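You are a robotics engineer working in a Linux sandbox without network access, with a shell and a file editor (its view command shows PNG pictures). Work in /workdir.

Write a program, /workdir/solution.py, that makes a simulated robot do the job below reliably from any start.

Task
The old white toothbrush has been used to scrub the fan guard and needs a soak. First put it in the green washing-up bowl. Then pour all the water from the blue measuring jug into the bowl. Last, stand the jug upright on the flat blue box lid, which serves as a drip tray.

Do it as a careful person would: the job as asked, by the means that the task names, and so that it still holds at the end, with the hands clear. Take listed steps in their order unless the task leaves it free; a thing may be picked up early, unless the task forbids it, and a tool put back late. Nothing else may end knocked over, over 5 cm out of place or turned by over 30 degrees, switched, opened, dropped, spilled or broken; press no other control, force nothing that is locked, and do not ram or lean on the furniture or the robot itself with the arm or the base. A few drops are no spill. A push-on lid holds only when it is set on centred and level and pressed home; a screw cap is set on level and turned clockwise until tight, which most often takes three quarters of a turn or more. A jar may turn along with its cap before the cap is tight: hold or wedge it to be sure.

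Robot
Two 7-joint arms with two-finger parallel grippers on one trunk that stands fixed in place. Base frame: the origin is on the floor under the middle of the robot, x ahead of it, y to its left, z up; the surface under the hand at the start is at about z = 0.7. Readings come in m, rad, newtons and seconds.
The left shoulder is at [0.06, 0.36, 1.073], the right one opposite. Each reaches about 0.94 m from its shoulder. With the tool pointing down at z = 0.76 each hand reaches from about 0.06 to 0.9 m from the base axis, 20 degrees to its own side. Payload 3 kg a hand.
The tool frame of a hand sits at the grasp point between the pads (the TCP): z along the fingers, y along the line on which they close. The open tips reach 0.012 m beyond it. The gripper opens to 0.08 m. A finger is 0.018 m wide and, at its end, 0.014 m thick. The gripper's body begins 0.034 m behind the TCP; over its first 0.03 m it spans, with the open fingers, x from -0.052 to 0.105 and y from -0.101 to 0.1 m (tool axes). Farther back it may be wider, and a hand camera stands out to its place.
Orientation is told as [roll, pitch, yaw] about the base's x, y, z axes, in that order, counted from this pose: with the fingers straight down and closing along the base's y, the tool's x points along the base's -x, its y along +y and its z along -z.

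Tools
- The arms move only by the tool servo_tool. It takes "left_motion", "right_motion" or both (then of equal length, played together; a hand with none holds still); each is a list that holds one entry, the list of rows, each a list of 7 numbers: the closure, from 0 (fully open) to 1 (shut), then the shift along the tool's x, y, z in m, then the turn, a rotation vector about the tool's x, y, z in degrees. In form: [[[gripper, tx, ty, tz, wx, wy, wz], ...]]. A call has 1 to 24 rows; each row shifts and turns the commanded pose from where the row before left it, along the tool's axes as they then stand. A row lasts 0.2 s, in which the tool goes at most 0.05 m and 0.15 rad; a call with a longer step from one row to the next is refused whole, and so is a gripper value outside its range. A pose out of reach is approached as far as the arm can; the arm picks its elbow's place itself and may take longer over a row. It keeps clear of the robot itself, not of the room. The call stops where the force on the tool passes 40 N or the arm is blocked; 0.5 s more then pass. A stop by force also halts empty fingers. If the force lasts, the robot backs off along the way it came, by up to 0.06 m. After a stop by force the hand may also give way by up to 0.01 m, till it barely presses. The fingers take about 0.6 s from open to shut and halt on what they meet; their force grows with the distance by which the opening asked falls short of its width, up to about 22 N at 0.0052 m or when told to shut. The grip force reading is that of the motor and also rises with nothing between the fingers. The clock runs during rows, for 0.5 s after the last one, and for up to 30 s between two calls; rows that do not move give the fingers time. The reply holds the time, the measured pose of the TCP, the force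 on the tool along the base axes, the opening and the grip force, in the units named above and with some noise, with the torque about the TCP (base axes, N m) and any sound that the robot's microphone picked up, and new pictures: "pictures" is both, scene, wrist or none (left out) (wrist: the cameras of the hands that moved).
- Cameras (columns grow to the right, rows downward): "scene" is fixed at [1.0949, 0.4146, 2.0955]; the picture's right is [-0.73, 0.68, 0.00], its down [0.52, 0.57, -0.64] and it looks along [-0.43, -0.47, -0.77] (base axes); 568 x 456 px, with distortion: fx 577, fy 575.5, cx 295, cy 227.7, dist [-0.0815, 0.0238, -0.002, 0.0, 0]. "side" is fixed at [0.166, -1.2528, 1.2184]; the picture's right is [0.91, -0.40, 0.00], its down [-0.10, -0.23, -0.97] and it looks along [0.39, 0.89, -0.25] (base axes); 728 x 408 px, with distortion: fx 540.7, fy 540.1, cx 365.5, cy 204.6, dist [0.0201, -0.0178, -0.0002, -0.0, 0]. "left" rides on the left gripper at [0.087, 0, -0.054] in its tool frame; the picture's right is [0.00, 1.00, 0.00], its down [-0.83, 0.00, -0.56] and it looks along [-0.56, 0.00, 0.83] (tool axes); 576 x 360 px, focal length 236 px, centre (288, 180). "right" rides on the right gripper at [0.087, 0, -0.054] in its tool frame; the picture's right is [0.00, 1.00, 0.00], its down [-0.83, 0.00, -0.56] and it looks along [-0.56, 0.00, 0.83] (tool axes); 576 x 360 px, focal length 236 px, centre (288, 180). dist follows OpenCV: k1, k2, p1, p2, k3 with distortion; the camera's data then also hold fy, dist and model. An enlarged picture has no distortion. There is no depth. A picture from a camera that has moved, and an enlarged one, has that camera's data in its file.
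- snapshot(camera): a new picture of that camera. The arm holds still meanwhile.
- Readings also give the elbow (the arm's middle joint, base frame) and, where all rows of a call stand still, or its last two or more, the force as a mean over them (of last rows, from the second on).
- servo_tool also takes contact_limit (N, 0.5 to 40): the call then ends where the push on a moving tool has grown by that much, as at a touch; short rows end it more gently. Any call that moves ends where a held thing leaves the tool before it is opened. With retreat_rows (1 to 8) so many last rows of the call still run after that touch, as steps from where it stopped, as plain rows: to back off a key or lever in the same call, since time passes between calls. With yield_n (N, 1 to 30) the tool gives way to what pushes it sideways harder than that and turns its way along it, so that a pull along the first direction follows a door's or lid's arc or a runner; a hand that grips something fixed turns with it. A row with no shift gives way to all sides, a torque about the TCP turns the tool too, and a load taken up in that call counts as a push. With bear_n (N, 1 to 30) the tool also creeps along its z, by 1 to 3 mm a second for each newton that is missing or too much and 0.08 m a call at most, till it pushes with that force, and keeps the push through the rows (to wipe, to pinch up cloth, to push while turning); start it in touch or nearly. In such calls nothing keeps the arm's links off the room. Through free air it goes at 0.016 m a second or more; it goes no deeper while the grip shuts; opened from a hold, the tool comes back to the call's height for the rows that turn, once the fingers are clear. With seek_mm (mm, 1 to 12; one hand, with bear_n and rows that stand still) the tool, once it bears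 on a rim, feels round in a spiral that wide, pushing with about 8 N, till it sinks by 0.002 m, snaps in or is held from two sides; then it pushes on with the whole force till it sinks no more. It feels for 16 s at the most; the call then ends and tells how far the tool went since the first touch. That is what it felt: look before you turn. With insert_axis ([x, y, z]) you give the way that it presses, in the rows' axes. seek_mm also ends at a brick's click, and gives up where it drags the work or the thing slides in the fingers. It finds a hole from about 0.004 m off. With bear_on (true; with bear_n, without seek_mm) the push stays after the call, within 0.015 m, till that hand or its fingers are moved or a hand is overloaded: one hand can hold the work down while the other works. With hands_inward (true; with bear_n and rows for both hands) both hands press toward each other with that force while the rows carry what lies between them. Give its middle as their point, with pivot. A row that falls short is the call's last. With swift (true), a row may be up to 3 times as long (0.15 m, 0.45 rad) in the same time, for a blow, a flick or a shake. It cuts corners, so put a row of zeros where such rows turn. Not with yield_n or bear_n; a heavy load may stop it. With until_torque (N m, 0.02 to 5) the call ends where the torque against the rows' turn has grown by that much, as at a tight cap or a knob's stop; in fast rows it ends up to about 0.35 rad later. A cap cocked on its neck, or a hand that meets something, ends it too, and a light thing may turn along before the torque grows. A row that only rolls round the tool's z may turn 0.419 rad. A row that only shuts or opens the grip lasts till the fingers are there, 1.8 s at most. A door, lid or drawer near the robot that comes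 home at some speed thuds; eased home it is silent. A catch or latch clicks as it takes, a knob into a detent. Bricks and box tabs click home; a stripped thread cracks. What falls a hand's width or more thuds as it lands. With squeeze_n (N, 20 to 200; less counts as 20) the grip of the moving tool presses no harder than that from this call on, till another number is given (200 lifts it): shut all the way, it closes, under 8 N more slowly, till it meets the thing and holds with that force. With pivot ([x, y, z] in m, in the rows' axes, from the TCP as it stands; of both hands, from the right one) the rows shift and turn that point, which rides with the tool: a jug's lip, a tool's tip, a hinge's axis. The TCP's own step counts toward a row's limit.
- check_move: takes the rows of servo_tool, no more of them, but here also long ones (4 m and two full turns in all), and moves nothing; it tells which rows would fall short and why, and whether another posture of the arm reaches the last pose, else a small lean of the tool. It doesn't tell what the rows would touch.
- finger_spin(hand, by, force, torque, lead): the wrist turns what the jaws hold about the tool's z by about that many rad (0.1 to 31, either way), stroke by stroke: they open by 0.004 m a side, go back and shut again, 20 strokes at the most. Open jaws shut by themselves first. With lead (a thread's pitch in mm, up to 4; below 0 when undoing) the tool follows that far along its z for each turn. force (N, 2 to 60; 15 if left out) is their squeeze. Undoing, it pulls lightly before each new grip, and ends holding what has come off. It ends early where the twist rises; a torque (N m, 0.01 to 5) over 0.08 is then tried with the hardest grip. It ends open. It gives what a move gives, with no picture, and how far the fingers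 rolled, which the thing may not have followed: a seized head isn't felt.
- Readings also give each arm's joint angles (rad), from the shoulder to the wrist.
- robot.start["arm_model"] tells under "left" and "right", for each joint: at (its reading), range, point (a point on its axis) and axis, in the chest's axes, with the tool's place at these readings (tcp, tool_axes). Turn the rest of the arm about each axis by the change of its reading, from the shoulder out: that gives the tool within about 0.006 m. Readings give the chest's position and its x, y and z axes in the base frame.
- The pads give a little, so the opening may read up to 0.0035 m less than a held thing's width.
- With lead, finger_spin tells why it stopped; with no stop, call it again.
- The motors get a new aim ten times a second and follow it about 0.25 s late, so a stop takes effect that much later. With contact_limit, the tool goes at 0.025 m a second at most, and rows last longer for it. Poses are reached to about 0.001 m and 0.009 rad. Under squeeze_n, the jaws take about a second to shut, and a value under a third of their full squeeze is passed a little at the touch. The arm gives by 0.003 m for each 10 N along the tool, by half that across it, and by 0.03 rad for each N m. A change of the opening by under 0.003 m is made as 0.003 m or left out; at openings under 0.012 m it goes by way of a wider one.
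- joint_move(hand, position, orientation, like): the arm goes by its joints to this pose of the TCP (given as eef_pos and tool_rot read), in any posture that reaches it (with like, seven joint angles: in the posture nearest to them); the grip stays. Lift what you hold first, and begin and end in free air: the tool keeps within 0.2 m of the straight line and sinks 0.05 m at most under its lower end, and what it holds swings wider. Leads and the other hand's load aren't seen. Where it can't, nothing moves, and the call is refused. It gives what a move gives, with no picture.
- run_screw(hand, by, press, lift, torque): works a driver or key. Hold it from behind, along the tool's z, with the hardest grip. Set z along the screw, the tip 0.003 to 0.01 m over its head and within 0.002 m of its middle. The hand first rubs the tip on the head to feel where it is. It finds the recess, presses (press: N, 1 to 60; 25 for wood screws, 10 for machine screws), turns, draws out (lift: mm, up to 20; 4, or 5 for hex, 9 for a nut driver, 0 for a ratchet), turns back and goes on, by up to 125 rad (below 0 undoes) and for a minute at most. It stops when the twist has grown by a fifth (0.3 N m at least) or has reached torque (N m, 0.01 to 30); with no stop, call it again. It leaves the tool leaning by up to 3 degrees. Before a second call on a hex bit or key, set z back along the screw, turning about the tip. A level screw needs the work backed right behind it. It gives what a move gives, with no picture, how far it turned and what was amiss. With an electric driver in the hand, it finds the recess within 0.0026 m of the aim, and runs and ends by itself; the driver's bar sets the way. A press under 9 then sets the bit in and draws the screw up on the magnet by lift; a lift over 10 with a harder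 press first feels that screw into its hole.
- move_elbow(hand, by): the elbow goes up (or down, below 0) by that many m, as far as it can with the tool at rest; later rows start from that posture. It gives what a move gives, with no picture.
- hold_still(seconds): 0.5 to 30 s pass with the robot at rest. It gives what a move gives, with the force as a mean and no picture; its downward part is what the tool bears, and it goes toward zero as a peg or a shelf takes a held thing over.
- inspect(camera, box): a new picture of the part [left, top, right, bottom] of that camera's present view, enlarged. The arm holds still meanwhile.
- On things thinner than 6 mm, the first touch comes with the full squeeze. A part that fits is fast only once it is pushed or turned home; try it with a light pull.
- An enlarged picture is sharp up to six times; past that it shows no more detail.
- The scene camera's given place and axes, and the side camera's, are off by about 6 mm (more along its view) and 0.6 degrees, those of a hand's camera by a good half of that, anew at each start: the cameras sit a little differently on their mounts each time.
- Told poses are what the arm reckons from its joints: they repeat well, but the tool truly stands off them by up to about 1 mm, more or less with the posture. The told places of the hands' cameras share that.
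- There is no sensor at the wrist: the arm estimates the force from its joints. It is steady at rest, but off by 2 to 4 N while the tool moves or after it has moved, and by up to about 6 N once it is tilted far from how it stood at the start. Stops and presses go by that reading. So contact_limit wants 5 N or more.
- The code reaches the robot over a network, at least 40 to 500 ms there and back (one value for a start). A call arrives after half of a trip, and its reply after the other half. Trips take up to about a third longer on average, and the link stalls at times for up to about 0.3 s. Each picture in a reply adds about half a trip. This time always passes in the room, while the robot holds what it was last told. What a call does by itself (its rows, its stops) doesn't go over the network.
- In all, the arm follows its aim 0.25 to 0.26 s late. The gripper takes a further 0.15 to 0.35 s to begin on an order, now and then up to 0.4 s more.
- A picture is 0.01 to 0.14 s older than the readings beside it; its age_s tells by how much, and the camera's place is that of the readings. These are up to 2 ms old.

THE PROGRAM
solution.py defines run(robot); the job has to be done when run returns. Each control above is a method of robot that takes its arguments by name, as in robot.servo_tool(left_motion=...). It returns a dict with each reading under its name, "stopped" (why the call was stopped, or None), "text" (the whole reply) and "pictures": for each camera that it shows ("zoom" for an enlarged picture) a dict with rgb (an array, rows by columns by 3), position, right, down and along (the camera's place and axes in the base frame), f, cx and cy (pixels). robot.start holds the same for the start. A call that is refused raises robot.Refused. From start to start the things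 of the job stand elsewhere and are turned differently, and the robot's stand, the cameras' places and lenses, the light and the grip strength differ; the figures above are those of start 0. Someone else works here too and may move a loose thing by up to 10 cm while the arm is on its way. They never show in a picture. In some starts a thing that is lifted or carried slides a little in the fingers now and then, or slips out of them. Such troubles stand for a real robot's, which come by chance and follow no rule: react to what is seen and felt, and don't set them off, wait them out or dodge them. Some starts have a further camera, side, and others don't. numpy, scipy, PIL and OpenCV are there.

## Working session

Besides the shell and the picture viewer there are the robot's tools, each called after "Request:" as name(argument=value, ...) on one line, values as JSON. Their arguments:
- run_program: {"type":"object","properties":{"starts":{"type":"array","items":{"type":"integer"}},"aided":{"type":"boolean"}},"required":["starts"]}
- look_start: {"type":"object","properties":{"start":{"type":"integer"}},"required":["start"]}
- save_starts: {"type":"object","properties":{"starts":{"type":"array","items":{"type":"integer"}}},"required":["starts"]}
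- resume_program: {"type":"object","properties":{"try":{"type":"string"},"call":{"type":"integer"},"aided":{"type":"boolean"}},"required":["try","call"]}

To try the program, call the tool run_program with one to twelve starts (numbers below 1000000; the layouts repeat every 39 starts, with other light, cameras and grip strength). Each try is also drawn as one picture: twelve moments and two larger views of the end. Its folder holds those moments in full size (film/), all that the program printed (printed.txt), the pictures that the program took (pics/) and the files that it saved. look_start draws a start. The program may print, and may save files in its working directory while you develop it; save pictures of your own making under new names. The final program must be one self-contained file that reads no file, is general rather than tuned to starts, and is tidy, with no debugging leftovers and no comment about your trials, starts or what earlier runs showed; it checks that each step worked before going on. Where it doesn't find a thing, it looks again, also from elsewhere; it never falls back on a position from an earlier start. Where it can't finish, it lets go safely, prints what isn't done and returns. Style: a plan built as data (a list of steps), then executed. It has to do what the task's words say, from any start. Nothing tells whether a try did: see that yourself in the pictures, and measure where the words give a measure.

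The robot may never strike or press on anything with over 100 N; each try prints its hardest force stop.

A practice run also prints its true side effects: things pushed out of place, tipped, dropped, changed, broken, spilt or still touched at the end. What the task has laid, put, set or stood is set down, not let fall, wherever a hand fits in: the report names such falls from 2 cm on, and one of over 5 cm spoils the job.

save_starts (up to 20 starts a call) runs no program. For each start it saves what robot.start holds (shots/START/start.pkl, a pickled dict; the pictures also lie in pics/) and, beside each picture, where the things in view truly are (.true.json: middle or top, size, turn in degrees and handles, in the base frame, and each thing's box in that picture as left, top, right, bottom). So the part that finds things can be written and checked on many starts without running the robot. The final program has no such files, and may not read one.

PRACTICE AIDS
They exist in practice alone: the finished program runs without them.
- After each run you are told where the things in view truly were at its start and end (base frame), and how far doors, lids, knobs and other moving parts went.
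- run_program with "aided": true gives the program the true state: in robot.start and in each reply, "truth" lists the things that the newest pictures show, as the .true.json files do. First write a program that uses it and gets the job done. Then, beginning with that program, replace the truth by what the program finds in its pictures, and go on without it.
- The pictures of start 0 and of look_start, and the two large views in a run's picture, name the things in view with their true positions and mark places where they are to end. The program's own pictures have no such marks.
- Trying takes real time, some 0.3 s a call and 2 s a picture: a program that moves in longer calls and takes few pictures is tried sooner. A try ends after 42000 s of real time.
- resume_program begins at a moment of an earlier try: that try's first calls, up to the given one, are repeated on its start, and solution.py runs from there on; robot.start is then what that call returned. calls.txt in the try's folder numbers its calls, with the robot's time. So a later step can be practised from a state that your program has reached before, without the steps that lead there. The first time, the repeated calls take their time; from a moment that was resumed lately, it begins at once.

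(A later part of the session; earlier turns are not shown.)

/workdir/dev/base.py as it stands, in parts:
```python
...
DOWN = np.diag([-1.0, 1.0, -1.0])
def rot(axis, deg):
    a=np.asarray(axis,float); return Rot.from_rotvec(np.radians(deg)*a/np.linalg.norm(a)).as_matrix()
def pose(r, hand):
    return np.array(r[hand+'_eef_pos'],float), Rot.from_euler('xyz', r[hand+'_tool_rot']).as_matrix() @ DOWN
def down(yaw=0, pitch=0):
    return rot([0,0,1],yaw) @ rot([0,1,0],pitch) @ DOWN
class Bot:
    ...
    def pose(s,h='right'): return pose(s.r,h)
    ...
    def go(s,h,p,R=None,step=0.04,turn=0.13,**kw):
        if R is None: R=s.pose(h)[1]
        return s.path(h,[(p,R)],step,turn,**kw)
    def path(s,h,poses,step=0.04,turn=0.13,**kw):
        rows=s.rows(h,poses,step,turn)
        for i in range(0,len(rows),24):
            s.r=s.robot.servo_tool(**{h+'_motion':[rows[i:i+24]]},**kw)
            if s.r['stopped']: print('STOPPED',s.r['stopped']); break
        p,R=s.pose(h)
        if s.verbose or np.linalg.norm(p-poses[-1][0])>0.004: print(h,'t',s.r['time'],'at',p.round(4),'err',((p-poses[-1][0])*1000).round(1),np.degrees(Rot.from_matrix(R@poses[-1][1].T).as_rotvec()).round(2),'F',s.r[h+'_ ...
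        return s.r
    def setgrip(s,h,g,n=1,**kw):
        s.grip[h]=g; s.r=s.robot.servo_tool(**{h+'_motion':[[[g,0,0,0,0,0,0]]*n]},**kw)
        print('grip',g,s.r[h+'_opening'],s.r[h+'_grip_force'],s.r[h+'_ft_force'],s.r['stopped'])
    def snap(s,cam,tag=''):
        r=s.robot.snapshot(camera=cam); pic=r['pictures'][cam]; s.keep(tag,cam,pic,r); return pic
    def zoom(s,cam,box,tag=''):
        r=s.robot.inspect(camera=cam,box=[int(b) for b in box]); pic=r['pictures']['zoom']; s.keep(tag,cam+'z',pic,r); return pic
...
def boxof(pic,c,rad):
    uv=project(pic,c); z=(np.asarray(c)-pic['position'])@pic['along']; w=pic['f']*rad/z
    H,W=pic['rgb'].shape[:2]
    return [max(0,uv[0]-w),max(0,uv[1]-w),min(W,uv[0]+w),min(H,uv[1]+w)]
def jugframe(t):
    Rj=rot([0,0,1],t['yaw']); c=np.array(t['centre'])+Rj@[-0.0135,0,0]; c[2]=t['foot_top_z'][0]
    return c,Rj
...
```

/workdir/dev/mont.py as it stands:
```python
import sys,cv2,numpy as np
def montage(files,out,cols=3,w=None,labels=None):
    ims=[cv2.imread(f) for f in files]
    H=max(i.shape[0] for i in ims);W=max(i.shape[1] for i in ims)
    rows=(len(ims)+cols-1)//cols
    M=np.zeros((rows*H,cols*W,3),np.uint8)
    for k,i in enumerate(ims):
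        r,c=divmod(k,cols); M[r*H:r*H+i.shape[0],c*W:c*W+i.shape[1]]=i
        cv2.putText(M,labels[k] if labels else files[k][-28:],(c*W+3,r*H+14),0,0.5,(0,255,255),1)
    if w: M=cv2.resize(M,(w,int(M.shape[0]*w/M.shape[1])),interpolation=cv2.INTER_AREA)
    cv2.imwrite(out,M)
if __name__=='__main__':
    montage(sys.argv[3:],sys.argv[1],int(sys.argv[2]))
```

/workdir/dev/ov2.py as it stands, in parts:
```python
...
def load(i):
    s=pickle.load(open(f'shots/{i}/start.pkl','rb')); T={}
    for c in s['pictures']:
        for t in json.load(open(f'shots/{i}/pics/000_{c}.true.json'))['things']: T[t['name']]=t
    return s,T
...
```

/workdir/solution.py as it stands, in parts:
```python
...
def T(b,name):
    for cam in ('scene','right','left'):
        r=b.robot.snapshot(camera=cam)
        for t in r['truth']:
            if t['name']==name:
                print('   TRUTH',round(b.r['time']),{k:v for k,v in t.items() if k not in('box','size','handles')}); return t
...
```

View /workdir/dev/m1.png

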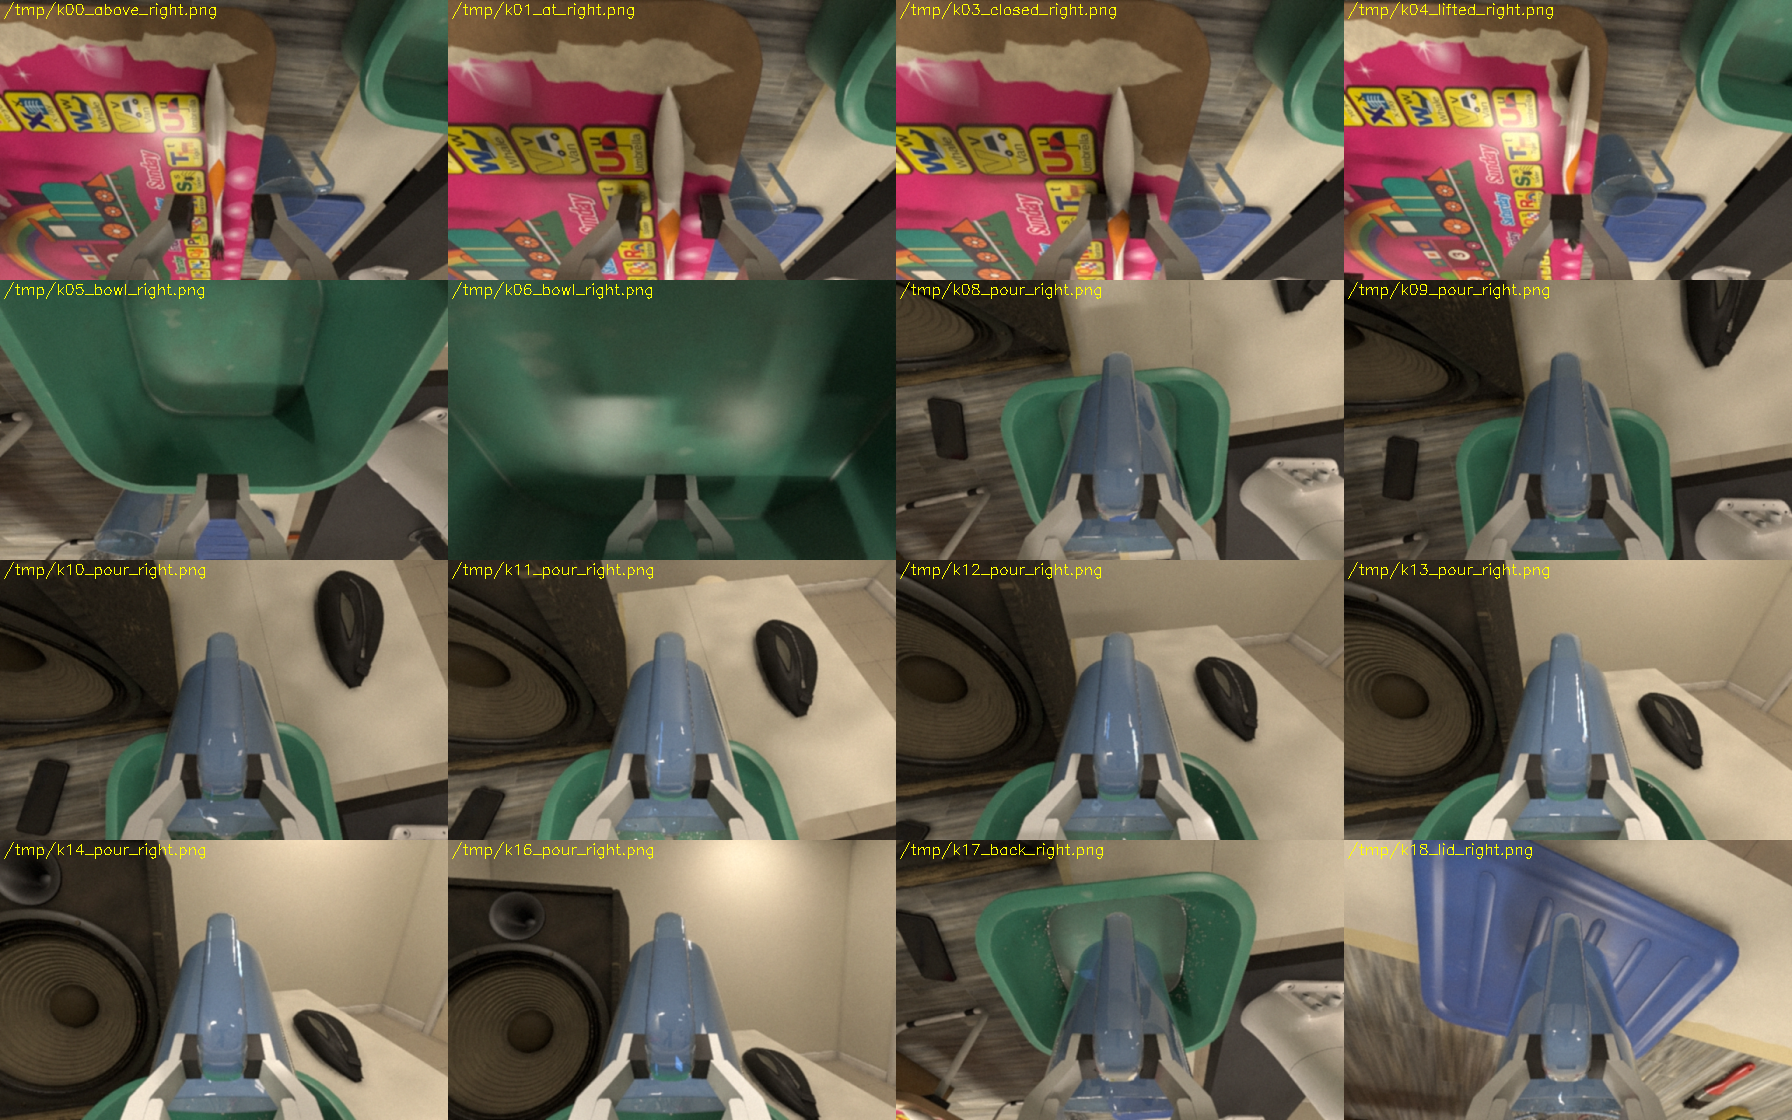

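```bash
cd /workdir; cat > dev/e6.py <<'E'
def TT(b,name):
    for cam in ('scene','right','left'):
        r=b.robot.snapshot(camera=cam)
        for t in r['truth']:
            if t['name']==name: return t
def now(b,name):
    return [t for t in b.r['truth'] if t['name']==name][0]
def run(robot):
    b=Bot(robot)
    b.go('left',[0.35,0.6,1.2],down(0))
    t=TT(b,'old toothbrush'); c=np.array(t['centre'])
    b.go('right',c+[-0.02,0,0.14],down(0,-20)); p=b.snap('right','tbtop'); b.zoom('right',boxof(p,c,0.07),'tbtop')
    b.go('right',c+[-0.16,0,0.14],down(0,0)); b.go('right',c+[-0.16,0,-0.02],down(0,-25));p=b.snap('right','tbside'); b.zoom('right',boxof(p,c,0.07),'tbside')
    b.go('right',c+[-0.2,0,0.1],down(0,0))
    TT(b,'measuring jug')
    for rr,zz,st in ((0.071,0.126,0.006),(0.069,0.124,0.006),(0.069,0.127,0.006),(0.069,0.130,0.006),(0.072,0.124,0.006),(0.072,0.130,0.006),(0.075,0.124,0.006),(0.075,0.127,0.006),(0.079,0.124,0.006),(0.071,0.126,0.012),(0.071,0.122,0.006)):
        t=now(b,'measuring jug'); c,Rj=jugframe(t)
        R=down(t['yaw']-180,0)
        g=c+Rj@[rr,0,zz]
        b.grip['right']=0.58
        b.go('right',g+[0,0,0.06],R)
        t=now(b,'measuring jug'); c,Rj=jugframe(t);R=down(t['yaw']-180,0); g=c+Rj@[rr,0,zz]
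        b.go('right',g,R,step=0.015); b.go('right',g,R)
        f0=b.r['right_ft_force'][2]; p0=Rj.T@(b.pose()[0]-c)
        b.setgrip('right',1.0,2); o=b.r['right_opening']
        b.go('right',g+[0,0,0.075],R,step=st); t1=now(b,'measuring jug')['tilt']
        b.r=robot.hold_still(seconds=3)
        print('==',rr,zz,st,p0.round(4),'open',o,b.r['right_opening'],b.r['right_grip_force'],'tilt',t1,now(b,'measuring jug')['tilt'],'W',round(f0-b.r['right_ft_force'][2],1))
        b.snap('right','held%d'%t1)
        b.go('right',g+[0,0,0.002],R,step=0.006)
        b.setgrip('right',0.58,4)
        b.go('right',g+Rj@[0.006,0,0.012],R,step=0.02)
E
sed -i "s/^        print('grip',g/        if s.verbose or s.r['stopped']: print('grip',g/" dev/base.py
cat dev/base.py dev/e6.py > solution.py
```

```text
(no output)
```

Request:
run_program(starts=[9,28], aided=true)

```text
start 9: the program ran to its end; ended at 176 s after 121 calls; force stops 8, the hardest at 56 N; side effects: jug tipped; spilled 433 ml or g; something was spilt; picture: runs/009_start9/film.png
truly, at the start (base frame, m): old toothbrush middle [0.848, -0.492, 0.963], turned -85.0 degrees; washing up bowl middle [0.52, -0.68, 0.775], turned -90.0 degrees; measuring jug middle [0.624, -0.353, 0.772], turned -175.0 degrees; box lid middle [0.481, -0.03, 0.712], turned 95.0 degrees
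truly, at the end (base frame, m): old toothbrush middle [0.848, -0.492, 0.963], turned -85.0 degrees; washing up bowl middle [0.52, -0.68, 0.775], turned -90.0 degrees; measuring jug middle [0.464, -0.356, 0.748], turned -86.0 degrees; box lid middle [0.481, -0.029, 0.712], turned 95.0 degrees
truly, parts that move: motor shaft turns from 0 (shut) to 360 (open) degrees: 0 at the start, 0 to 0 on the way, 0 at the end; right leg of the lap table turns from 0 (shut) to 97 (open) degrees: -0 at the start, -0 to -0 on the way, -0 at the end; fourth rim clip of the large front guard turns from 0 (shut) to 70 (open) degrees: 70 at the start, 70 to 70 on the way, 70 at the end
 1.592, 1.361, 2.07]
right t 153.3 at [ 0.5222 -0.3481  0.8272] err [54.2 65.3 -9.8] [-0.28 -2.07 97.1 ] F [1.6, -0.5, -0.4] M [0.1, 0.18, -0.15] open 0.0341 0.0 q [1.525, 1.408, -1.438, 2.409, 1.592, 1.361, 2.07]
right t 154.1 at [ 0.5222 -0.3481  0.8272] err [54.2 65.3 50.2] [-0.28 -2.07 97.1 ] F [1.7, -0.6, -0.3] M [0.1, 0.19, -0.15] open 0.0341 0.1 q [1.525, 1.408, -1.438, 2.409, 1.592, 1.361, 2.07]
right t 154.9 at [ 0.5222 -0.3481  0.8272] err [54.2 65.3 50.2] [-0.28 -2.07 97.1 ] F [1.6, -0.4, -0.4] M [0.08, 0.19, -0.16] open 0.0341 0.2 q [1.525, 1.408, -1.438, 2.409, 1.592, 1.361, 2.07]
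right t 157.0 at [ 0.5222 -0.3481  0.8273] err [ 54.2  65.3 -24.7] [-0.28 -2.07 97.1 ] F [1.6, -0.5, -0.4] M [0.09, 0.19, -0.15] open 0.0 16.3 q [1.525, 1.408, -1.438, 2.409, 1.592, 1.361, 2.07]
== 0.071 0.126 0.012 [0.0097 0.0586 0.1762] open 0.0 0.0 16.9 tilt 86 86 W -0.2
right t 161.5 at [ 0.5222 -0.3481  0.8273] err [54.2 65.3 48.3] [-0.28 -2.07 97.1 ] F [1.5, -0.5, -0.3] M [0.1, 0.17, -0.16] open 0.0 16.2 q [1.525, 1.408, -1.438, 2.409, 1.592, 1.361, 2.07]
right t 164.3 at [ 0.5222 -0.3481  0.8272] err [53.8 71.2 38.2] [-0.28 -2.07 97.1 ] F [1.7, -0.6, -0.3] M [0.11, 0.19, -0.16] open 0.0341 0.1 q [1.525, 1.408, -1.438, 2.409, 1.592, 1.361, 2.07]
right t 165.0 at [ 0.5222 -0.3481  0.8272] err [54.2 65.3 -5.8] [-0.28 -2.07 97.1 ] F [1.5, -0.5, -0.3] M [0.1, 0.16, -0.16] open 0.0341 0.0 q [1.525, 1.408, -1.438, 2.409, 1.592, 1.361, 2.07]
right t 165.8 at [ 0.5222 -0.3481  0.8272] err [54.2 65.3 54.2] [-0.28 -2.07 97.1 ] F [1.5, -0.6, -0.5] M [0.1, 0.17, -0.16] open 0.0341 0.1 q [1.525, 1.408, -1.438, 2.409, 1.592, 1.361, 2.07]
right t 166.6 at [ 0.5222 -0.3481  0.8272] err [54.2 65.3 54.2] [-0.28 -2.07 97.1 ] F [1.6, -0.4, -0.3] M [0.09, 0.18, -0.16] open 0.0341 0.1 q [1.525, 1.408, -1.438, 2.409, 1.592, 1.361, 2.07]
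right t 168.8 at [ 0.5222 -0.3481  0.8273] err [ 54.2  65.3 -20.7] [-0.28 -2.07 97.1 ] F [1.5, -0.7, -0.3] M [0.11, 0.17, -0.16] open 0.0 16.2 q [1.525, 1.408, -1.438, 2.409, 1.592, 1.361, 2.07]
== 0.071 0.122 0.006 [0.0097 0.0586 0.1762] open 0.0 0.0 16.4 tilt 86 86 W 0.1
right t 173.2 at [ 0.5222 -0.3481  0.8272] err [54.2 65.3 52.2] [-0.28 -2.07 97.1 ] F [1.5, -0.5, -0.2] M [0.1, 0.17, -0.15] open 0.0 16.3 q [1.525, 1.408, -1.438, 2.409, 1.592, 1.361, 2.07]
right t 176.0 at [ 0.5222 -0.3481  0.8272] err [53.8 71.2 42.2] [-0.28 -2.07 97.1 ] F [1.6, -0.8, -0.4] M [0.13, 0.19, -0.15] open 0.0341 0.1 q [1.525, 1.408, -1.438, 2.409, 1.592, 1.361, 2.07]

start 28: the program ran to its end; ended at 239 s after 121 calls; force stops 2, the hardest at 52 N; side effects: jug tipped; spilled 520 ml or g; something was spilt; picture: runs/009_start28/film.png
truly, at the start (base frame, m): old toothbrush middle [0.798, -0.441, 0.963], turned -85.0 degrees; washing up bowl middle [0.426, -0.602, 0.775], turned -179.0 degrees; measuring jug middle [0.639, -0.318, 0.772], turned -142.0 degrees; box lid middle [0.472, 0.179, 0.712], turned -82.0 degrees
truly, at the end (base frame, m): old toothbrush middle [0.798, -0.441, 0.963], turned -85.0 degrees; washing up bowl middle [0.427, -0.603, 0.775], turned -179.0 degrees; measuring jug middle [0.608, -0.317, 0.748], turned -33.0 degrees; box lid middle [0.472, 0.179, 0.712], turned -82.0 degrees; right leg of the lap table middle [0.968, -0.496, 0.766], turned to -0.0 degrees (shut 0.0, open 97.0); folding lap table middle [0.95, -0.25, 0.932], turned -86.0 degrees; motor shaft middle [0.953, -0.402, 1.02], turned to 0.0 degrees (shut 0.0, open 360.0); black phone middle [0.862, -0.69, 0.704], turned -110.0 degrees; green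 pull ring middle [0.974, -0.124, 0.954], turned -58.0 degrees; fourth rim clip of the large front guard middle [0.992, -0.635, 0.788], turned to 70.0 degrees (shut 0.0, open 70.0); left leg of the lap table middle [0.932, -0.004, 0.766], turned to -0.0 degrees (shut 0.0, open 97.0)
truly, parts that move: motor shaft turns from 0 (shut) to 360 (open) degrees: 0 at the start, 0 to 0 on the way, 0 at the end; right leg of the lap table turns from 0 (shut) to 97 (open) degrees: -0 at the start, -0 to -0 on the way, -0 at the end; fourth rim clip of the large front guard turns from 0 (shut) to 70 (open) degrees: 70 at the start, 70 to 70 on the way, 70 at the end; left leg of the lap table turns from 0 (shut) to 97 (open) degrees: -0 at the start, -0 to -0 on the way, -0 at the end
== 0.071 0.126 0.006 [ 0.0718 -0.0006  0.1257] open 0.0216 0.0216 42.6 tilt 28 28 W 10.4
STOPPED stopped in row 12 (right hand): the force on the tool passed its limit at 52 N (the readings are from after the stop); the commanded pose is now the measured one
right t 32.9 at [ 0.597  -0.3549  0.8637] err [ 3.3 -1.5 35.7] [ 0.38 -0.21  0.1 ] F [-1.1, -1.2, -2.0] M [0.1, 0.11, -0.01] open 0.0216 42.7 q [-0.166, 0.307, 0.168, 2.272, -0.082, 0.565, -0.6]
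right t 36.8 at [ 0.5914 -0.3587  0.85  ] err [ 2.4 -1.6 12. ] [ 0.4  -0.7  -0.01] F [-8.3, -5.6, 26.6] M [0.05, -0.24, -0.01] open 0.0336 0.1 q [-0.168, 0.326, 0.161, 2.295, -0.091, 0.515, -0.6]
right t 38.0 at [ 0.5698 -0.371   0.8605] err [ -1.5   2.2 -12.5] [-0.24  0.68 -0.01] F [-2.0, -2.8, -3.5] M [0.27, 0.04, 0.07] open 0.0336 0.5 q [-0.183, 0.258, 0.155, 2.358, -0.089, 0.543, -0.621]
== 0.069 0.124 0.006 [0.069  0.0002 0.1242] open 0.0 0.0 33.5 tilt 56 54 W 10.0
STOPPED stopped in row 8 (right hand): the force on the tool passed its limit at 40 N (the readings are from after the stop); the commanded pose is now the measured one
right t 52.3 at [ 0.5581 -0.3823  0.8646] err [ 5.4  1.1 46.6] [-0.03 -0.81 -0.22] F [-0.1, -0.3, -1.3] M [0.0, -0.22, 0.0] open 0.0 33.8 q [-0.209, 0.216, 0.159, 2.416, -0.068, 0.501, -0.639]
== 0.069 0.127 0.006 [ 0.0687 -0.0002  0.1272] open 0.0 0.0 32.9 tilt 86 86 W 4.1
== 0.069 0.13 0.006 [0.069  0.0004 0.1305] open 0.0 0.0 33.2 tilt 86 86 W 3.3
== 0.072 0.124 0.006 [ 7.200e-02 -1.000e-04  1.242e-01] open 0.0 0.0 33.1 tilt 86 86 W 0.3
== 0.072 0.13 0.006 [0.0721 0.0005 0.1301] open 0.0 0.0 33.3 tilt 86 86 W -0.2
== 0.075 0.124 0.006 [0.0747 0.0004 0.1238] open 0.0 0.0 32.9 tilt 86 86 W 1.4
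== 0.075 0.127 0.006 [ 0.0752 -0.0007  0.1266] open 0.0 0.0 33.0 tilt 86 86 W 1.2
== 0.079 0.124 0.006 [ 0.0793 -0.0013  0.1241] open 0.0 0.0 33.4 tilt 86 86 W -0.1
== 0.071 0.126 0.012 [0.0701 0.0005 0.1261] open 0.0 0.0 33.6 tilt 86 86 W 2.2
== 0.071 0.122 0.006 [ 0.0714 -0.0003  0.1227] open 0.0 0.0 33.6 tilt 86 86 W 0.0
```

```bash
cd /workdir; for D in $(ls -d runs/* | tail -2); do grep "==\|STOP\|grip" $D/printed.txt | cut -c1-150; done;  D=$(ls -d runs/* | tail -1); python3 dev/mont.py dev/m1.png 2 $(ls $D/pics/*zoom.png)
```

```text
== 0.071 0.126 0.006 [ 0.0718 -0.0006  0.1257] open 0.0216 0.0216 42.6 tilt 28 28 W 10.4
STOPPED stopped in row 12 (right hand): the force on the tool passed its limit at 52 N (the readings are from after the stop); the commanded pose is n
== 0.069 0.124 0.006 [0.069  0.0002 0.1242] open 0.0 0.0 33.5 tilt 56 54 W 10.0
STOPPED stopped in row 8 (right hand): the force on the tool passed its limit at 40 N (the readings are from after the stop); the commanded pose is no
== 0.069 0.127 0.006 [ 0.0687 -0.0002  0.1272] open 0.0 0.0 32.9 tilt 86 86 W 4.1
== 0.069 0.13 0.006 [0.069  0.0004 0.1305] open 0.0 0.0 33.2 tilt 86 86 W 3.3
== 0.072 0.124 0.006 [ 7.200e-02 -1.000e-04  1.242e-01] open 0.0 0.0 33.1 tilt 86 86 W 0.3
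== 0.072 0.13 0.006 [0.0721 0.0005 0.1301] open 0.0 0.0 33.3 tilt 86 86 W -0.2
== 0.075 0.124 0.006 [0.0747 0.0004 0.1238] open 0.0 0.0 32.9 tilt 86 86 W 1.4
== 0.075 0.127 0.006 [ 0.0752 -0.0007  0.1266] open 0.0 0.0 33.0 tilt 86 86 W 1.2
== 0.079 0.124 0.006 [ 0.0793 -0.0013  0.1241] open 0.0 0.0 33.4 tilt 86 86 W -0.1
== 0.071 0.126 0.012 [0.0701 0.0005 0.1261] open 0.0 0.0 33.6 tilt 86 86 W 2.2
== 0.071 0.122 0.006 [ 0.0714 -0.0003  0.1227] open 0.0 0.0 33.6 tilt 86 86 W 0.0
== 0.071 0.126 0.006 [0.0709 0.0007 0.1256] open 0.0218 0.0218 20.5 tilt 26 26 W 6.4
STOPPED stopped in row 12 (right hand): the force on the tool passed its limit at 47 N (the readings are from after the stop); the commanded pose is n
== 0.069 0.124 0.006 [0.0689 0.001  0.1236] open 0.0 0.0031 20.9 tilt 53 53 W 6.4
STOPPED stopped in row 7 (right hand): the held thing left the tool; the commanded pose is now the measured one
STOPPED stopped in row 9 (right hand): the force on the tool passed its limit at 56 N (the readings are from after the stop); the commanded pose is no
STOPPED stopped in row 2 (right hand): the force on the tool passed its limit at 48 N (the readings are from after the stop); the commanded pose is no
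== 0.069 0.127 0.006 [ 0.0582 -0.001   0.1494] open 0.0 0.0 16.3 tilt 92 93 W 4.2
STOPPED stopped in row 11 (right hand): the force on the tool passed its limit at 41 N (the readings are from after the stop); the commanded pose is n
STOPPED stopped in row 4 (right hand): the force on the tool passed its limit at 40 N (the readings are from after the stop); the commanded pose is no
== 0.069 0.13 0.006 [ 0.0666 -0.0052  0.1431] open 0.0036 0.0002 21.4 tilt 83 83 W 28.6
STOPPED stopped in row 4 (right hand): the force on the tool passed its limit at 40 N (the readings are from after the stop); the commanded pose is no
STOPPED stopped in row 2 (right hand): the force on the tool passed its limit at 41 N (the readings are from after the stop); the commanded pose is no
== 0.072 0.124 0.006 [0.0701 0.0011 0.144 ] open 0.0 0.0 18.8 tilt 83 83 W 2.3
STOPPED stopped in row 13 (right hand): the force on the tool passed its limit at 40 N (the readings are from after the stop); the commanded pose is n
== 0.072 0.13 0.006 [0.0709 0.0313 0.1699] open 0.0 0.0 16.3 tilt 86 86 W 0.0
== 0.075 0.124 0.006 [0.0075 0.0595 0.1761] open 0.0 0.0 16.1 tilt 86 86 W 0.0
== 0.075 0.127 0.006 [0.0068 0.0601 0.1764] open 0.0 0.0 16.4 tilt 86 86 W 0.0
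== 0.079 0.124 0.006 [0.0097 0.0586 0.1762] open 0.0 0.0 16.6 tilt 86 86 W 0.2
== 0.071 0.126 0.012 [0.0097 0.0586 0.1762] open 0.0 0.0 16.9 tilt 86 86 W -0.2
== 0.071 0.122 0.006 [0.0097 0.0586 0.1762] open 0.0 0.0 16.4 tilt 86 86 W 0.1
```

```bash
cd /workdir; cat > dev/e7.py <<'E'
LIP=np.array([-0.073,0,0.145])
def TT(b,name):
    for cam in ('scene','right','left'):
        r=b.robot.snapshot(camera=cam)
        for t in r['truth']:
            if t['name']==name: return t
def now(b,name):
    return [t for t in b.r['truth'] if t['name']==name][0]
def run(robot):
    b=Bot(robot)
    b.go('left',[0.35,0.6,1.2],down(0))
    TT(b,'measuring jug')
    phi=30
    Rg=rot([0,0,1],phi)@down(90); G=rot([0,0,1],phi)@[0.0575,0,0.119]
    def rep(tag):
        t=now(b,'measuring jug'); p,R=b.pose(); Rj=R@Rg.T
        c=p+Rj@(np.array([0.0135,0,0.0725])-G)
        print('==',tag,'tilt',t['tilt'],'hand',round(np.degrees(np.arccos(min(1,Rj[2,2])))),'dc(jugframe mm)',(Rj.T@(t['centre']-c)*1000).round(0),'open',b.r['right_opening'],b.r['right_grip_force'],'F',b.r['right_ft_force'],'M',b.r['right_moment'],'q',np.round(b.r['right_joint angles'],1))
    t=now(b,'measuring jug'); c,Rj=jugframe(t)
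    if Rot.from_matrix(Rj@Rg@DOWN).as_rotvec()[2]<-1.0: Rg=rot([0,0,1],phi)@down(-90)
    phi=-30; Rg=rot([0,0,1],phi)@down(90+180); G=rot([0,0,1],phi)@[0.0575,0,0.119]
    for k in range(3):
        b.grip['right']=0.5
        t=now(b,'measuring jug'); c,Rj=jugframe(t); R=Rj@Rg; g=c+Rj@G
        b.go('right',g+[0,0,0.16],R); b.snap('right','pre')
        t=now(b,'measuring jug'); c,Rj=jugframe(t); R=Rj@Rg; g=c+Rj@G
        b.go('right',g+[0,0,0.06],R); b.snap('right','pre'); TT(b,'measuring jug')
        b.go('right',g,R,step=0.015); rep('at')
        b.setgrip('right',1,2); rep('closed'); b.snap('right','closed'); TT(b,'measuring jug')
        r=b.go('right',g+[0,0,0.19],R,step=0.01); rep('lifted'); b.snap('right','lifted');TT(b,'measuring jug')
        if r['right_opening']>0.002: break
        b.setgrip('right',0.5,3); b.go('right',g+[0,0,0.16],R)
    w=TT(b,'washing up bowl'); wc=np.array(w['centre'])
    az=60
    def pp(th):
        Rj=rot([0,0,1],az+180)@rot([0,1,0],-th)
        low=min((Rj@(np.array([-0.052,0,0])-LIP))[2],0)
        L=np.r_[wc[:2],0.885-low]+rot([0,0,1],az)[:,0]*np.interp(th,[0,45],[0.05,-0.01])
        return L+Rj@(G-LIP),Rj@Rg
    b.go('right',*pp(0),step=0.015,turn=0.08); rep('over')
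    for th in range(0,105,15):
        r=b.path('right',[pp(a) for a in np.arange(th+2.5,th+15.1,2.5)]); rep(th+15)
        if th in(45,60): b.snap('right','pour'); TT(b,'measuring jug')
    b.r=robot.hold_still(seconds=3); rep('drained'); b.snap('right','pour'); TT(b,'measuring jug')
    b.path('right',[pp(a) for a in np.arange(100,-1,-5)]); rep('back'); b.snap('right','back')
    l=TT(b,'box lid'); Rj=rot([0,0,1],az+180-30); q=np.r_[l['centre'][:2],0.720]+Rj@G; R=Rj@Rg
    b.go('right',np.r_[q[:2],1.03],R,step=0.03)
    l=now(b,'box lid'); q=np.r_[l['centre'][:2],0.720]+Rj@G
    b.go('right',q+[0,0,0.03],R,step=0.02); rep('lid'); b.snap('right','lid'); TT(b,'measuring jug')
    b.go('right',q-[0,0,0.01],R,step=0.004,contact_limit=8); rep('down')
    b.setgrip('right',0.5,4); rep('open')
    b.go('right',q+[0,0,0.2],R,step=0.02)
E
cat dev/base.py dev/e7.py > solution.py
```

```text
(no output)
```

Request:
run_program(starts=[9,28], aided=true)

```text
start 9: the program ran to its end; ended at 63 s after 41 calls; force stops 0; side effects: none; picture: runs/010_start9/film.png
truly, at the start (base frame, m): old toothbrush middle [0.848, -0.492, 0.963], turned -85.0 degrees; washing up bowl middle [0.52, -0.68, 0.775], turned -90.0 degrees; measuring jug middle [0.624, -0.353, 0.772], turned -175.0 degrees; box lid middle [0.481, -0.03, 0.712], turned 95.0 degrees
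truly, at the end (base frame, m): old toothbrush middle [0.848, -0.492, 0.963], turned -85.0 degrees; washing up bowl middle [0.52, -0.68, 0.775], turned -90.0 degrees; measuring jug middle [0.464, -0.036, 0.792], turned -146.0 degrees; box lid middle [0.481, -0.03, 0.712], turned 95.0 degrees
truly, parts that move: motor shaft turns from 0 (shut) to 360 (open) degrees: 0 at the start, 0 to 0 on the way, 0 at the end; fifth rim clip of the small front guard turns from 0 (shut) to 70 (open) degrees: 70 at the start, 70 to 70 on the way, 70 at the end
 4 hand 0 dc(jugframe mm) [ 5. -4. -4.] open 0.0029 21.0 F [0.3, -0.8, -5.4] M [0.08, 0.13, 0.03] q [-0.3  0.1 -0.4  2.2  0.   0.9 -2.9]
== 15 tilt 18 hand 15 dc(jugframe mm) [ 5. -3. -4.] open 0.0029 21.3 F [0.1, -1.9, -6.7] M [0.09, 0.25, -0.1] q [-0.3  0.  -0.4  2.2 -0.3  0.9 -2.6]
== 30 tilt 33 hand 30 dc(jugframe mm) [ 5. -3. -4.] open 0.0029 20.9 F [-0.3, -1.0, -5.7] M [0.13, 0.06, 0.21] q [-0.3  0.  -0.4  2.2 -0.6  1.  -2.4]
== 45 tilt 48 hand 45 dc(jugframe mm) [ 5. -4. -4.] open 0.0029 20.7 F [1.5, -1.1, -5.9] M [0.21, 0.17, 0.14] q [-0.2  0.  -0.4  2.2 -0.9  1.  -2.2]
== 60 tilt 64 hand 60 dc(jugframe mm) [ 4. -3. -4.] open 0.0029 20.9 F [1.5, -2.0, -5.1] M [0.27, 0.06, 0.11] q [-0.2  0.1 -0.3  2.2 -1.1  1.2 -2. ]
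== 75 tilt 78 hand 75 dc(jugframe mm) [ 4. -3. -5.] open 0.0029 20.6 F [0.6, -3.0, -1.8] M [0.26, -0.19, 0.17] q [-0.1  0.3 -0.3  2.2 -1.2  1.4 -1.8]
== 90 tilt 93 hand 90 dc(jugframe mm) [ 4. -3. -5.] open 0.0029 21.2 F [0.2, -2.4, 0.2] M [0.23, -0.23, 0.15] q [-0.   0.4 -0.3  2.1 -1.3  1.6 -1.7]
== 105 tilt 108 hand 105 dc(jugframe mm) [ 5. -4. -4.] open 0.0029 21.4 F [0.0, -1.8, -0.9] M [0.04, -0.24, 0.22] q [ 0.1  0.6 -0.3  2.  -1.3  1.9 -1.7]
== drained tilt 108 hand 105 dc(jugframe mm) [ 5. -3. -4.] open 0.0029 21.1 F [0.0, -1.7, -0.9] M [0.04, -0.24, 0.22] q [ 0.1  0.6 -0.3  2.  -1.3  1.9 -1.7]
== back tilt 4 hand 1 dc(jugframe mm) [ 5. -3. -4.] open 0.0029 20.7 F [-0.2, 0.6, -1.4] M [-0.15, -0.01, 0.03] q [-0.3  0.1 -0.4  2.2  0.   0.9 -2.9]
right t 52.2 at [ 0.4252 -0.0317  1.0341] err [ 1.7 -1.7  4.1] [ 0.52 -0.4  -0.1 ] F [-0.2, -0.1, -1.2] M [0.05, -0.11, -0.02] open 0.0029 21.1 q [0.164, -0.154, 0.557, 2.323, 0.101, 0.941, -0.913]
== lid tilt 4 hand 0 dc(jugframe mm) [ 4. -4. -4.] open 0.0029 20.6 F [0.8, -0.4, -1.4] M [0.22, 0.09, 0.07] q [ 0.2  0.2  0.5  2.4 -0.2  0.5 -0.7]
STOPPED stopped in row 10 (right hand): the force on the tool changed by as much as was asked; the commanded pose now lies on the row's line, as far along as the tool got
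right t 58.1 at [ 0.4233 -0.0289  0.8445] err [-0.2  1.1 15.5] [ 0.23 -0.92  0.07] F [0.9, 0.9, 1.9] M [0.23, -0.37, 0.17] open 0.0029 20.9 q [0.195, 0.29, 0.506, 2.428, -0.328, 0.468, -0.595]
== down tilt 3 hand 1 dc(jugframe mm) [ 4. -3. -4.] open 0.0029 20.9 F [0.9, 0.9, 1.9] M [0.23, -0.37, 0.17] q [ 0.2  0.3  0.5  2.4 -0.3  0.5 -0.6]
== open tilt 0 hand 1 dc(jugframe mm) [ 5. -3. -7.] open 0.0398 0.1 F [0.6, 0.0, -0.1] M [0.09, -0.02, 0.01] q [ 0.2  0.3  0.5  2.4 -0.3  0.5 -0.6]

start 28: the program ran to its end; ended at 90 s after 56 calls; force stops 0; side effects: none; picture: runs/010_start28/film.png
truly, at the start (base frame, m): old toothbrush middle [0.798, -0.441, 0.963], turned -85.0 degrees; washing up bowl middle [0.426, -0.602, 0.775], turned -179.0 degrees; measuring jug middle [0.639, -0.318, 0.772], turned -142.0 degrees; box lid middle [0.472, 0.179, 0.712], turned -82.0 degrees
truly, at the end (base frame, m): old toothbrush middle [0.798, -0.441, 0.963], turned -85.0 degrees; washing up bowl middle [0.426, -0.602, 0.775], turned -179.0 degrees; measuring jug middle [0.454, 0.172, 0.792], turned -146.0 degrees; box lid middle [0.472, 0.179, 0.712], turned -82.0 degrees; fifth rim clip of the small front guard middle [0.755, 0.096, 0.779], turned to 70.0 degrees (shut 0.0, open 70.0); fourth rim clip of the small front guard middle [0.747, 0.327, 0.779], turned to 70.0 degrees (shut 0.0, open 70.0)
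truly, parts that move: motor shaft turns from 0 (shut) to 360 (open) degrees: 0 at the start, 0 to 0 on the way, 0 at the end; right leg of the lap table turns from 0 (shut) to 97 (open) degrees: -0 at the start, -0 to -0 on the way, -0 at the end; fifth rim clip of the small front guard turns from 0 (shut) to 70 (open) degrees: 70 at the start, 70 to 70 on the way, 70 at the end; fourth rim clip of the small front guard turns from 0 (shut) to 70 (open) degrees: 70 at the start, 70 to 70 on the way, 70 at the end
dc(jugframe mm) [ 5. -3. -3.] open 0.0028 43.1 F [-1.6, 0.3, -7.5] M [-0.2, 0.19, -0.07] q [-0.3 -0.3 -0.4  2.6 -0.2  0.9 -2.7]
== 15 tilt 19 hand 15 dc(jugframe mm) [ 4. -3. -3.] open 0.0028 42.7 F [0.0, -0.6, -6.4] M [-0.02, 0.26, -0.02] q [-0.4 -0.3 -0.3  2.6 -0.5  0.9 -2.5]
== 30 tilt 34 hand 30 dc(jugframe mm) [ 4. -3. -4.] open 0.0028 43.1 F [-1.7, 0.2, -6.2] M [0.22, 0.15, 0.06] q [-0.5 -0.3 -0.2  2.6 -0.7  1.  -2.3]
== 45 tilt 48 hand 45 dc(jugframe mm) [ 4. -3. -3.] open 0.0028 42.9 F [-0.9, -1.4, -6.6] M [0.31, 0.17, 0.19] q [-0.5 -0.3 -0.1  2.6 -1.   1.1 -2.1]
== 60 tilt 64 hand 60 dc(jugframe mm) [ 4. -3. -4.] open 0.0028 43.0 F [0.0, -1.1, -5.5] M [0.27, -0.01, 0.13] q [-0.5 -0.2  0.   2.6 -1.1  1.3 -1.9]
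== 75 tilt 79 hand 75 dc(jugframe mm) [ 4. -3. -4.] open 0.0028 43.3 F [-1.2, 0.4, -2.8] M [0.16, -0.04, 0.52] q [-0.4 -0.   0.1  2.5 -1.2  1.5 -1.7]
== 90 tilt 93 hand 90 dc(jugframe mm) [ 4. -3. -3.] open 0.0028 43.1 F [-0.4, 0.4, -3.6] M [-0.12, 0.17, 0.23] q [-0.3  0.1  0.2  2.5 -1.3  1.8 -1.6]
== 105 tilt 108 hand 105 dc(jugframe mm) [ 4. -3. -3.] open 0.0028 43.6 F [-1.5, -1.1, -1.0] M [0.01, 0.02, 0.34] q [-0.2  0.3  0.2  2.4 -1.3  2.1 -1.5]
== drained tilt 108 hand 105 dc(jugframe mm) [ 5. -3. -3.] open 0.0028 42.7 F [-2.0, -1.0, -1.7] M [0.08, 0.12, 0.35] q [-0.2  0.3  0.2  2.4 -1.3  2.1 -1.5]
== back tilt 4 hand 0 dc(jugframe mm) [ 4. -3. -4.] open 0.0028 42.9 F [-0.5, -1.8, -3.1] M [0.11, -0.04, 0.06] q [-0.3 -0.3 -0.4  2.6 -0.2  0.9 -2.7]
right t 78.9 at [0.4116 0.1788 1.0366] err [-2.9 -0.2  6.6] [ 0.57 -0.17  0.18] F [-1.1, -2.1, -0.4] M [0.25, -0.23, -0.02] open 0.0028 43.1 q [0.344, 0.401, 0.744, 1.738, -0.298, 1.107, -0.394]
== lid tilt 4 hand 0 dc(jugframe mm) [ 6. -3. -3.] open 0.0028 43.5 F [-1.2, -1.9, -1.8] M [0.24, -0.05, 0.09] q [ 0.4  0.7  0.6  1.8 -0.5  0.8 -0.3]
STOPPED stopped in row 9 (right hand): the force on the tool changed by as much as was asked; the commanded pose now lies on the row's line, as far along as the tool got
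right t 85.2 at [0.4148 0.1792 0.8446] err [ 0.3  0.2 15.6] [ 0.   -0.4   0.13] F [-2.2, 1.1, -0.4] M [-0.14, -0.16, -0.02] open 0.0028 43.4 q [0.447, 0.696, 0.593, 1.819, -0.539, 0.787, -0.25]
== down tilt 3 hand 0 dc(jugframe mm) [ 5. -3. -3.] open 0.0028 43.4 F [-2.2, 1.1, -0.4] M [-0.14, -0.16, -0.02] q [ 0.4  0.7  0.6  1.8 -0.5  0.8 -0.2]
== open tilt 0 hand 0 dc(jugframe mm) [ 5. -3. -6.] open 0.0398 0.1 F [-0.9, 0.4, -1.5] M [-0.1, -0.04, -0.06] q [ 0.4  0.7  0.6  1.8 -0.5  0.8 -0.3]
```

```bash
cd /workdir; grep -h "== at\|== closed\|== lifted\|== over\|STOP" runs/010_start9/printed.txt runs/010_start28/printed.txt | cut -c1-140; cat > dev/km.py <<'E'
import sys,glob,pickle,cv2,os
sys.path.insert(0,'/workdir/dev')
from mont import montage
d=sys.argv[1]; cols=int(sys.argv[2]); w=int(sys.argv[3]); sel=[int(a) for a in sys.argv[4:]]
out=[]
for k,f in enumerate(sorted(glob.glob(d+'/k*.pkl'))):
    if sel and k not in sel: continue
    im=pickle.load(open(f,'rb'))['pic']['rgb'][:,:,::-1]
    o='/tmp/'+os.path.basename(f)[:-4]+'.png'; cv2.imwrite(o,cv2.resize(im,(w,im.shape[0]*w//im.shape[1]),interpolation=cv2.INTER_AREA)); out.append(o)
montage(out,'/workdir/dev/m1.png',cols)
E
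python3 dev/km.py runs/010_start9 3 480
```

```text
== at tilt 0 hand 0 dc(jugframe mm) [ 1.  0. -0.] open 0.0401 0.0 F [0.0, 0.8, 1.5] M [-0.1, 0.12, -0.02] q [ 0.   0.4  0.   2.3 -0.   0.5 -
== closed tilt 0 hand 1 dc(jugframe mm) [ 3. -2.  0.] open 0.0041 21.2 F [0.8, -0.7, 0.9] M [-0.12, -0.17, -0.19] q [ 0.1  0.4  0.   2.3 -0.
== lifted tilt 5 hand 0 dc(jugframe mm) [ 6. -4. -3.] open 0.0034 21.1 F [-0.9, -1.3, -5.8] M [0.18, 0.17, 0.08] q [ 0.   0.   0.   2.2  0. 
== over tilt 4 hand 0 dc(jugframe mm) [ 5. -4. -4.] open 0.0029 21.0 F [0.3, -0.8, -5.4] M [0.08, 0.13, 0.03] q [-0.3  0.1 -0.4  2.2  0.   0
STOPPED stopped in row 10 (right hand): the force on the tool changed by as much as was asked; the commanded pose now lies on the row's line
== at tilt 0 hand 0 dc(jugframe mm) [ 0.  1. -0.] open 0.04 0.1 F [1.0, 1.1, 0.4] M [-0.13, 0.12, 0.0] q [ 0.   0.4  0.   2.3 -0.   0.5 -1.6
== closed tilt 1 hand 1 dc(jugframe mm) [ 3. -3. -1.] open 0.0038 42.9 F [-0.3, 0.2, 2.9] M [-0.06, -0.6, -0.06] q [ 0.   0.4  0.   2.3 -0. 
STOPPED stopped in row 9 (right hand): the held thing left the tool; the commanded pose is now the measured one
== lifted tilt 0 hand 1 dc(jugframe mm) [ 31. -12. -85.] open 0.0 33.6 F [-0.1, -0.5, 0.1] M [0.05, -0.07, -0.07] q [ 0.   0.2  0.1  2.3 -0.
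== at tilt 0 hand 0 dc(jugframe mm) [ 0.  1. -0.] open 0.04 0.1 F [-1.7, 0.8, 0.3] M [-0.08, -0.2, 0.11] q [-0.   0.3  0.1  2.4 -0.   0.4 -1
== closed tilt 1 hand 1 dc(jugframe mm) [ 3. -2. -2.] open 0.0036 42.7 F [0.5, -1.6, 2.3] M [0.36, -0.77, -0.08] q [-0.   0.3  0.1  2.4 -0. 
== lifted tilt 5 hand 1 dc(jugframe mm) [ 5. -4. -3.] open 0.0032 43.2 F [-1.2, -0.7, -7.0] M [-0.16, 0.14, -0.03] q [-0.  -0.   0.1  2.3 -0
== over tilt 4 hand 0 dc(jugframe mm) [ 5. -3. -3.] open 0.0028 43.1 F [-1.6, 0.3, -7.5] M [-0.2, 0.19, -0.07] q [-0.3 -0.3 -0.4  2.6 -0.2  
STOPPED stopped in row 9 (right hand): the force on the tool changed by as much as was asked; the commanded pose now lies on the row's line,
```

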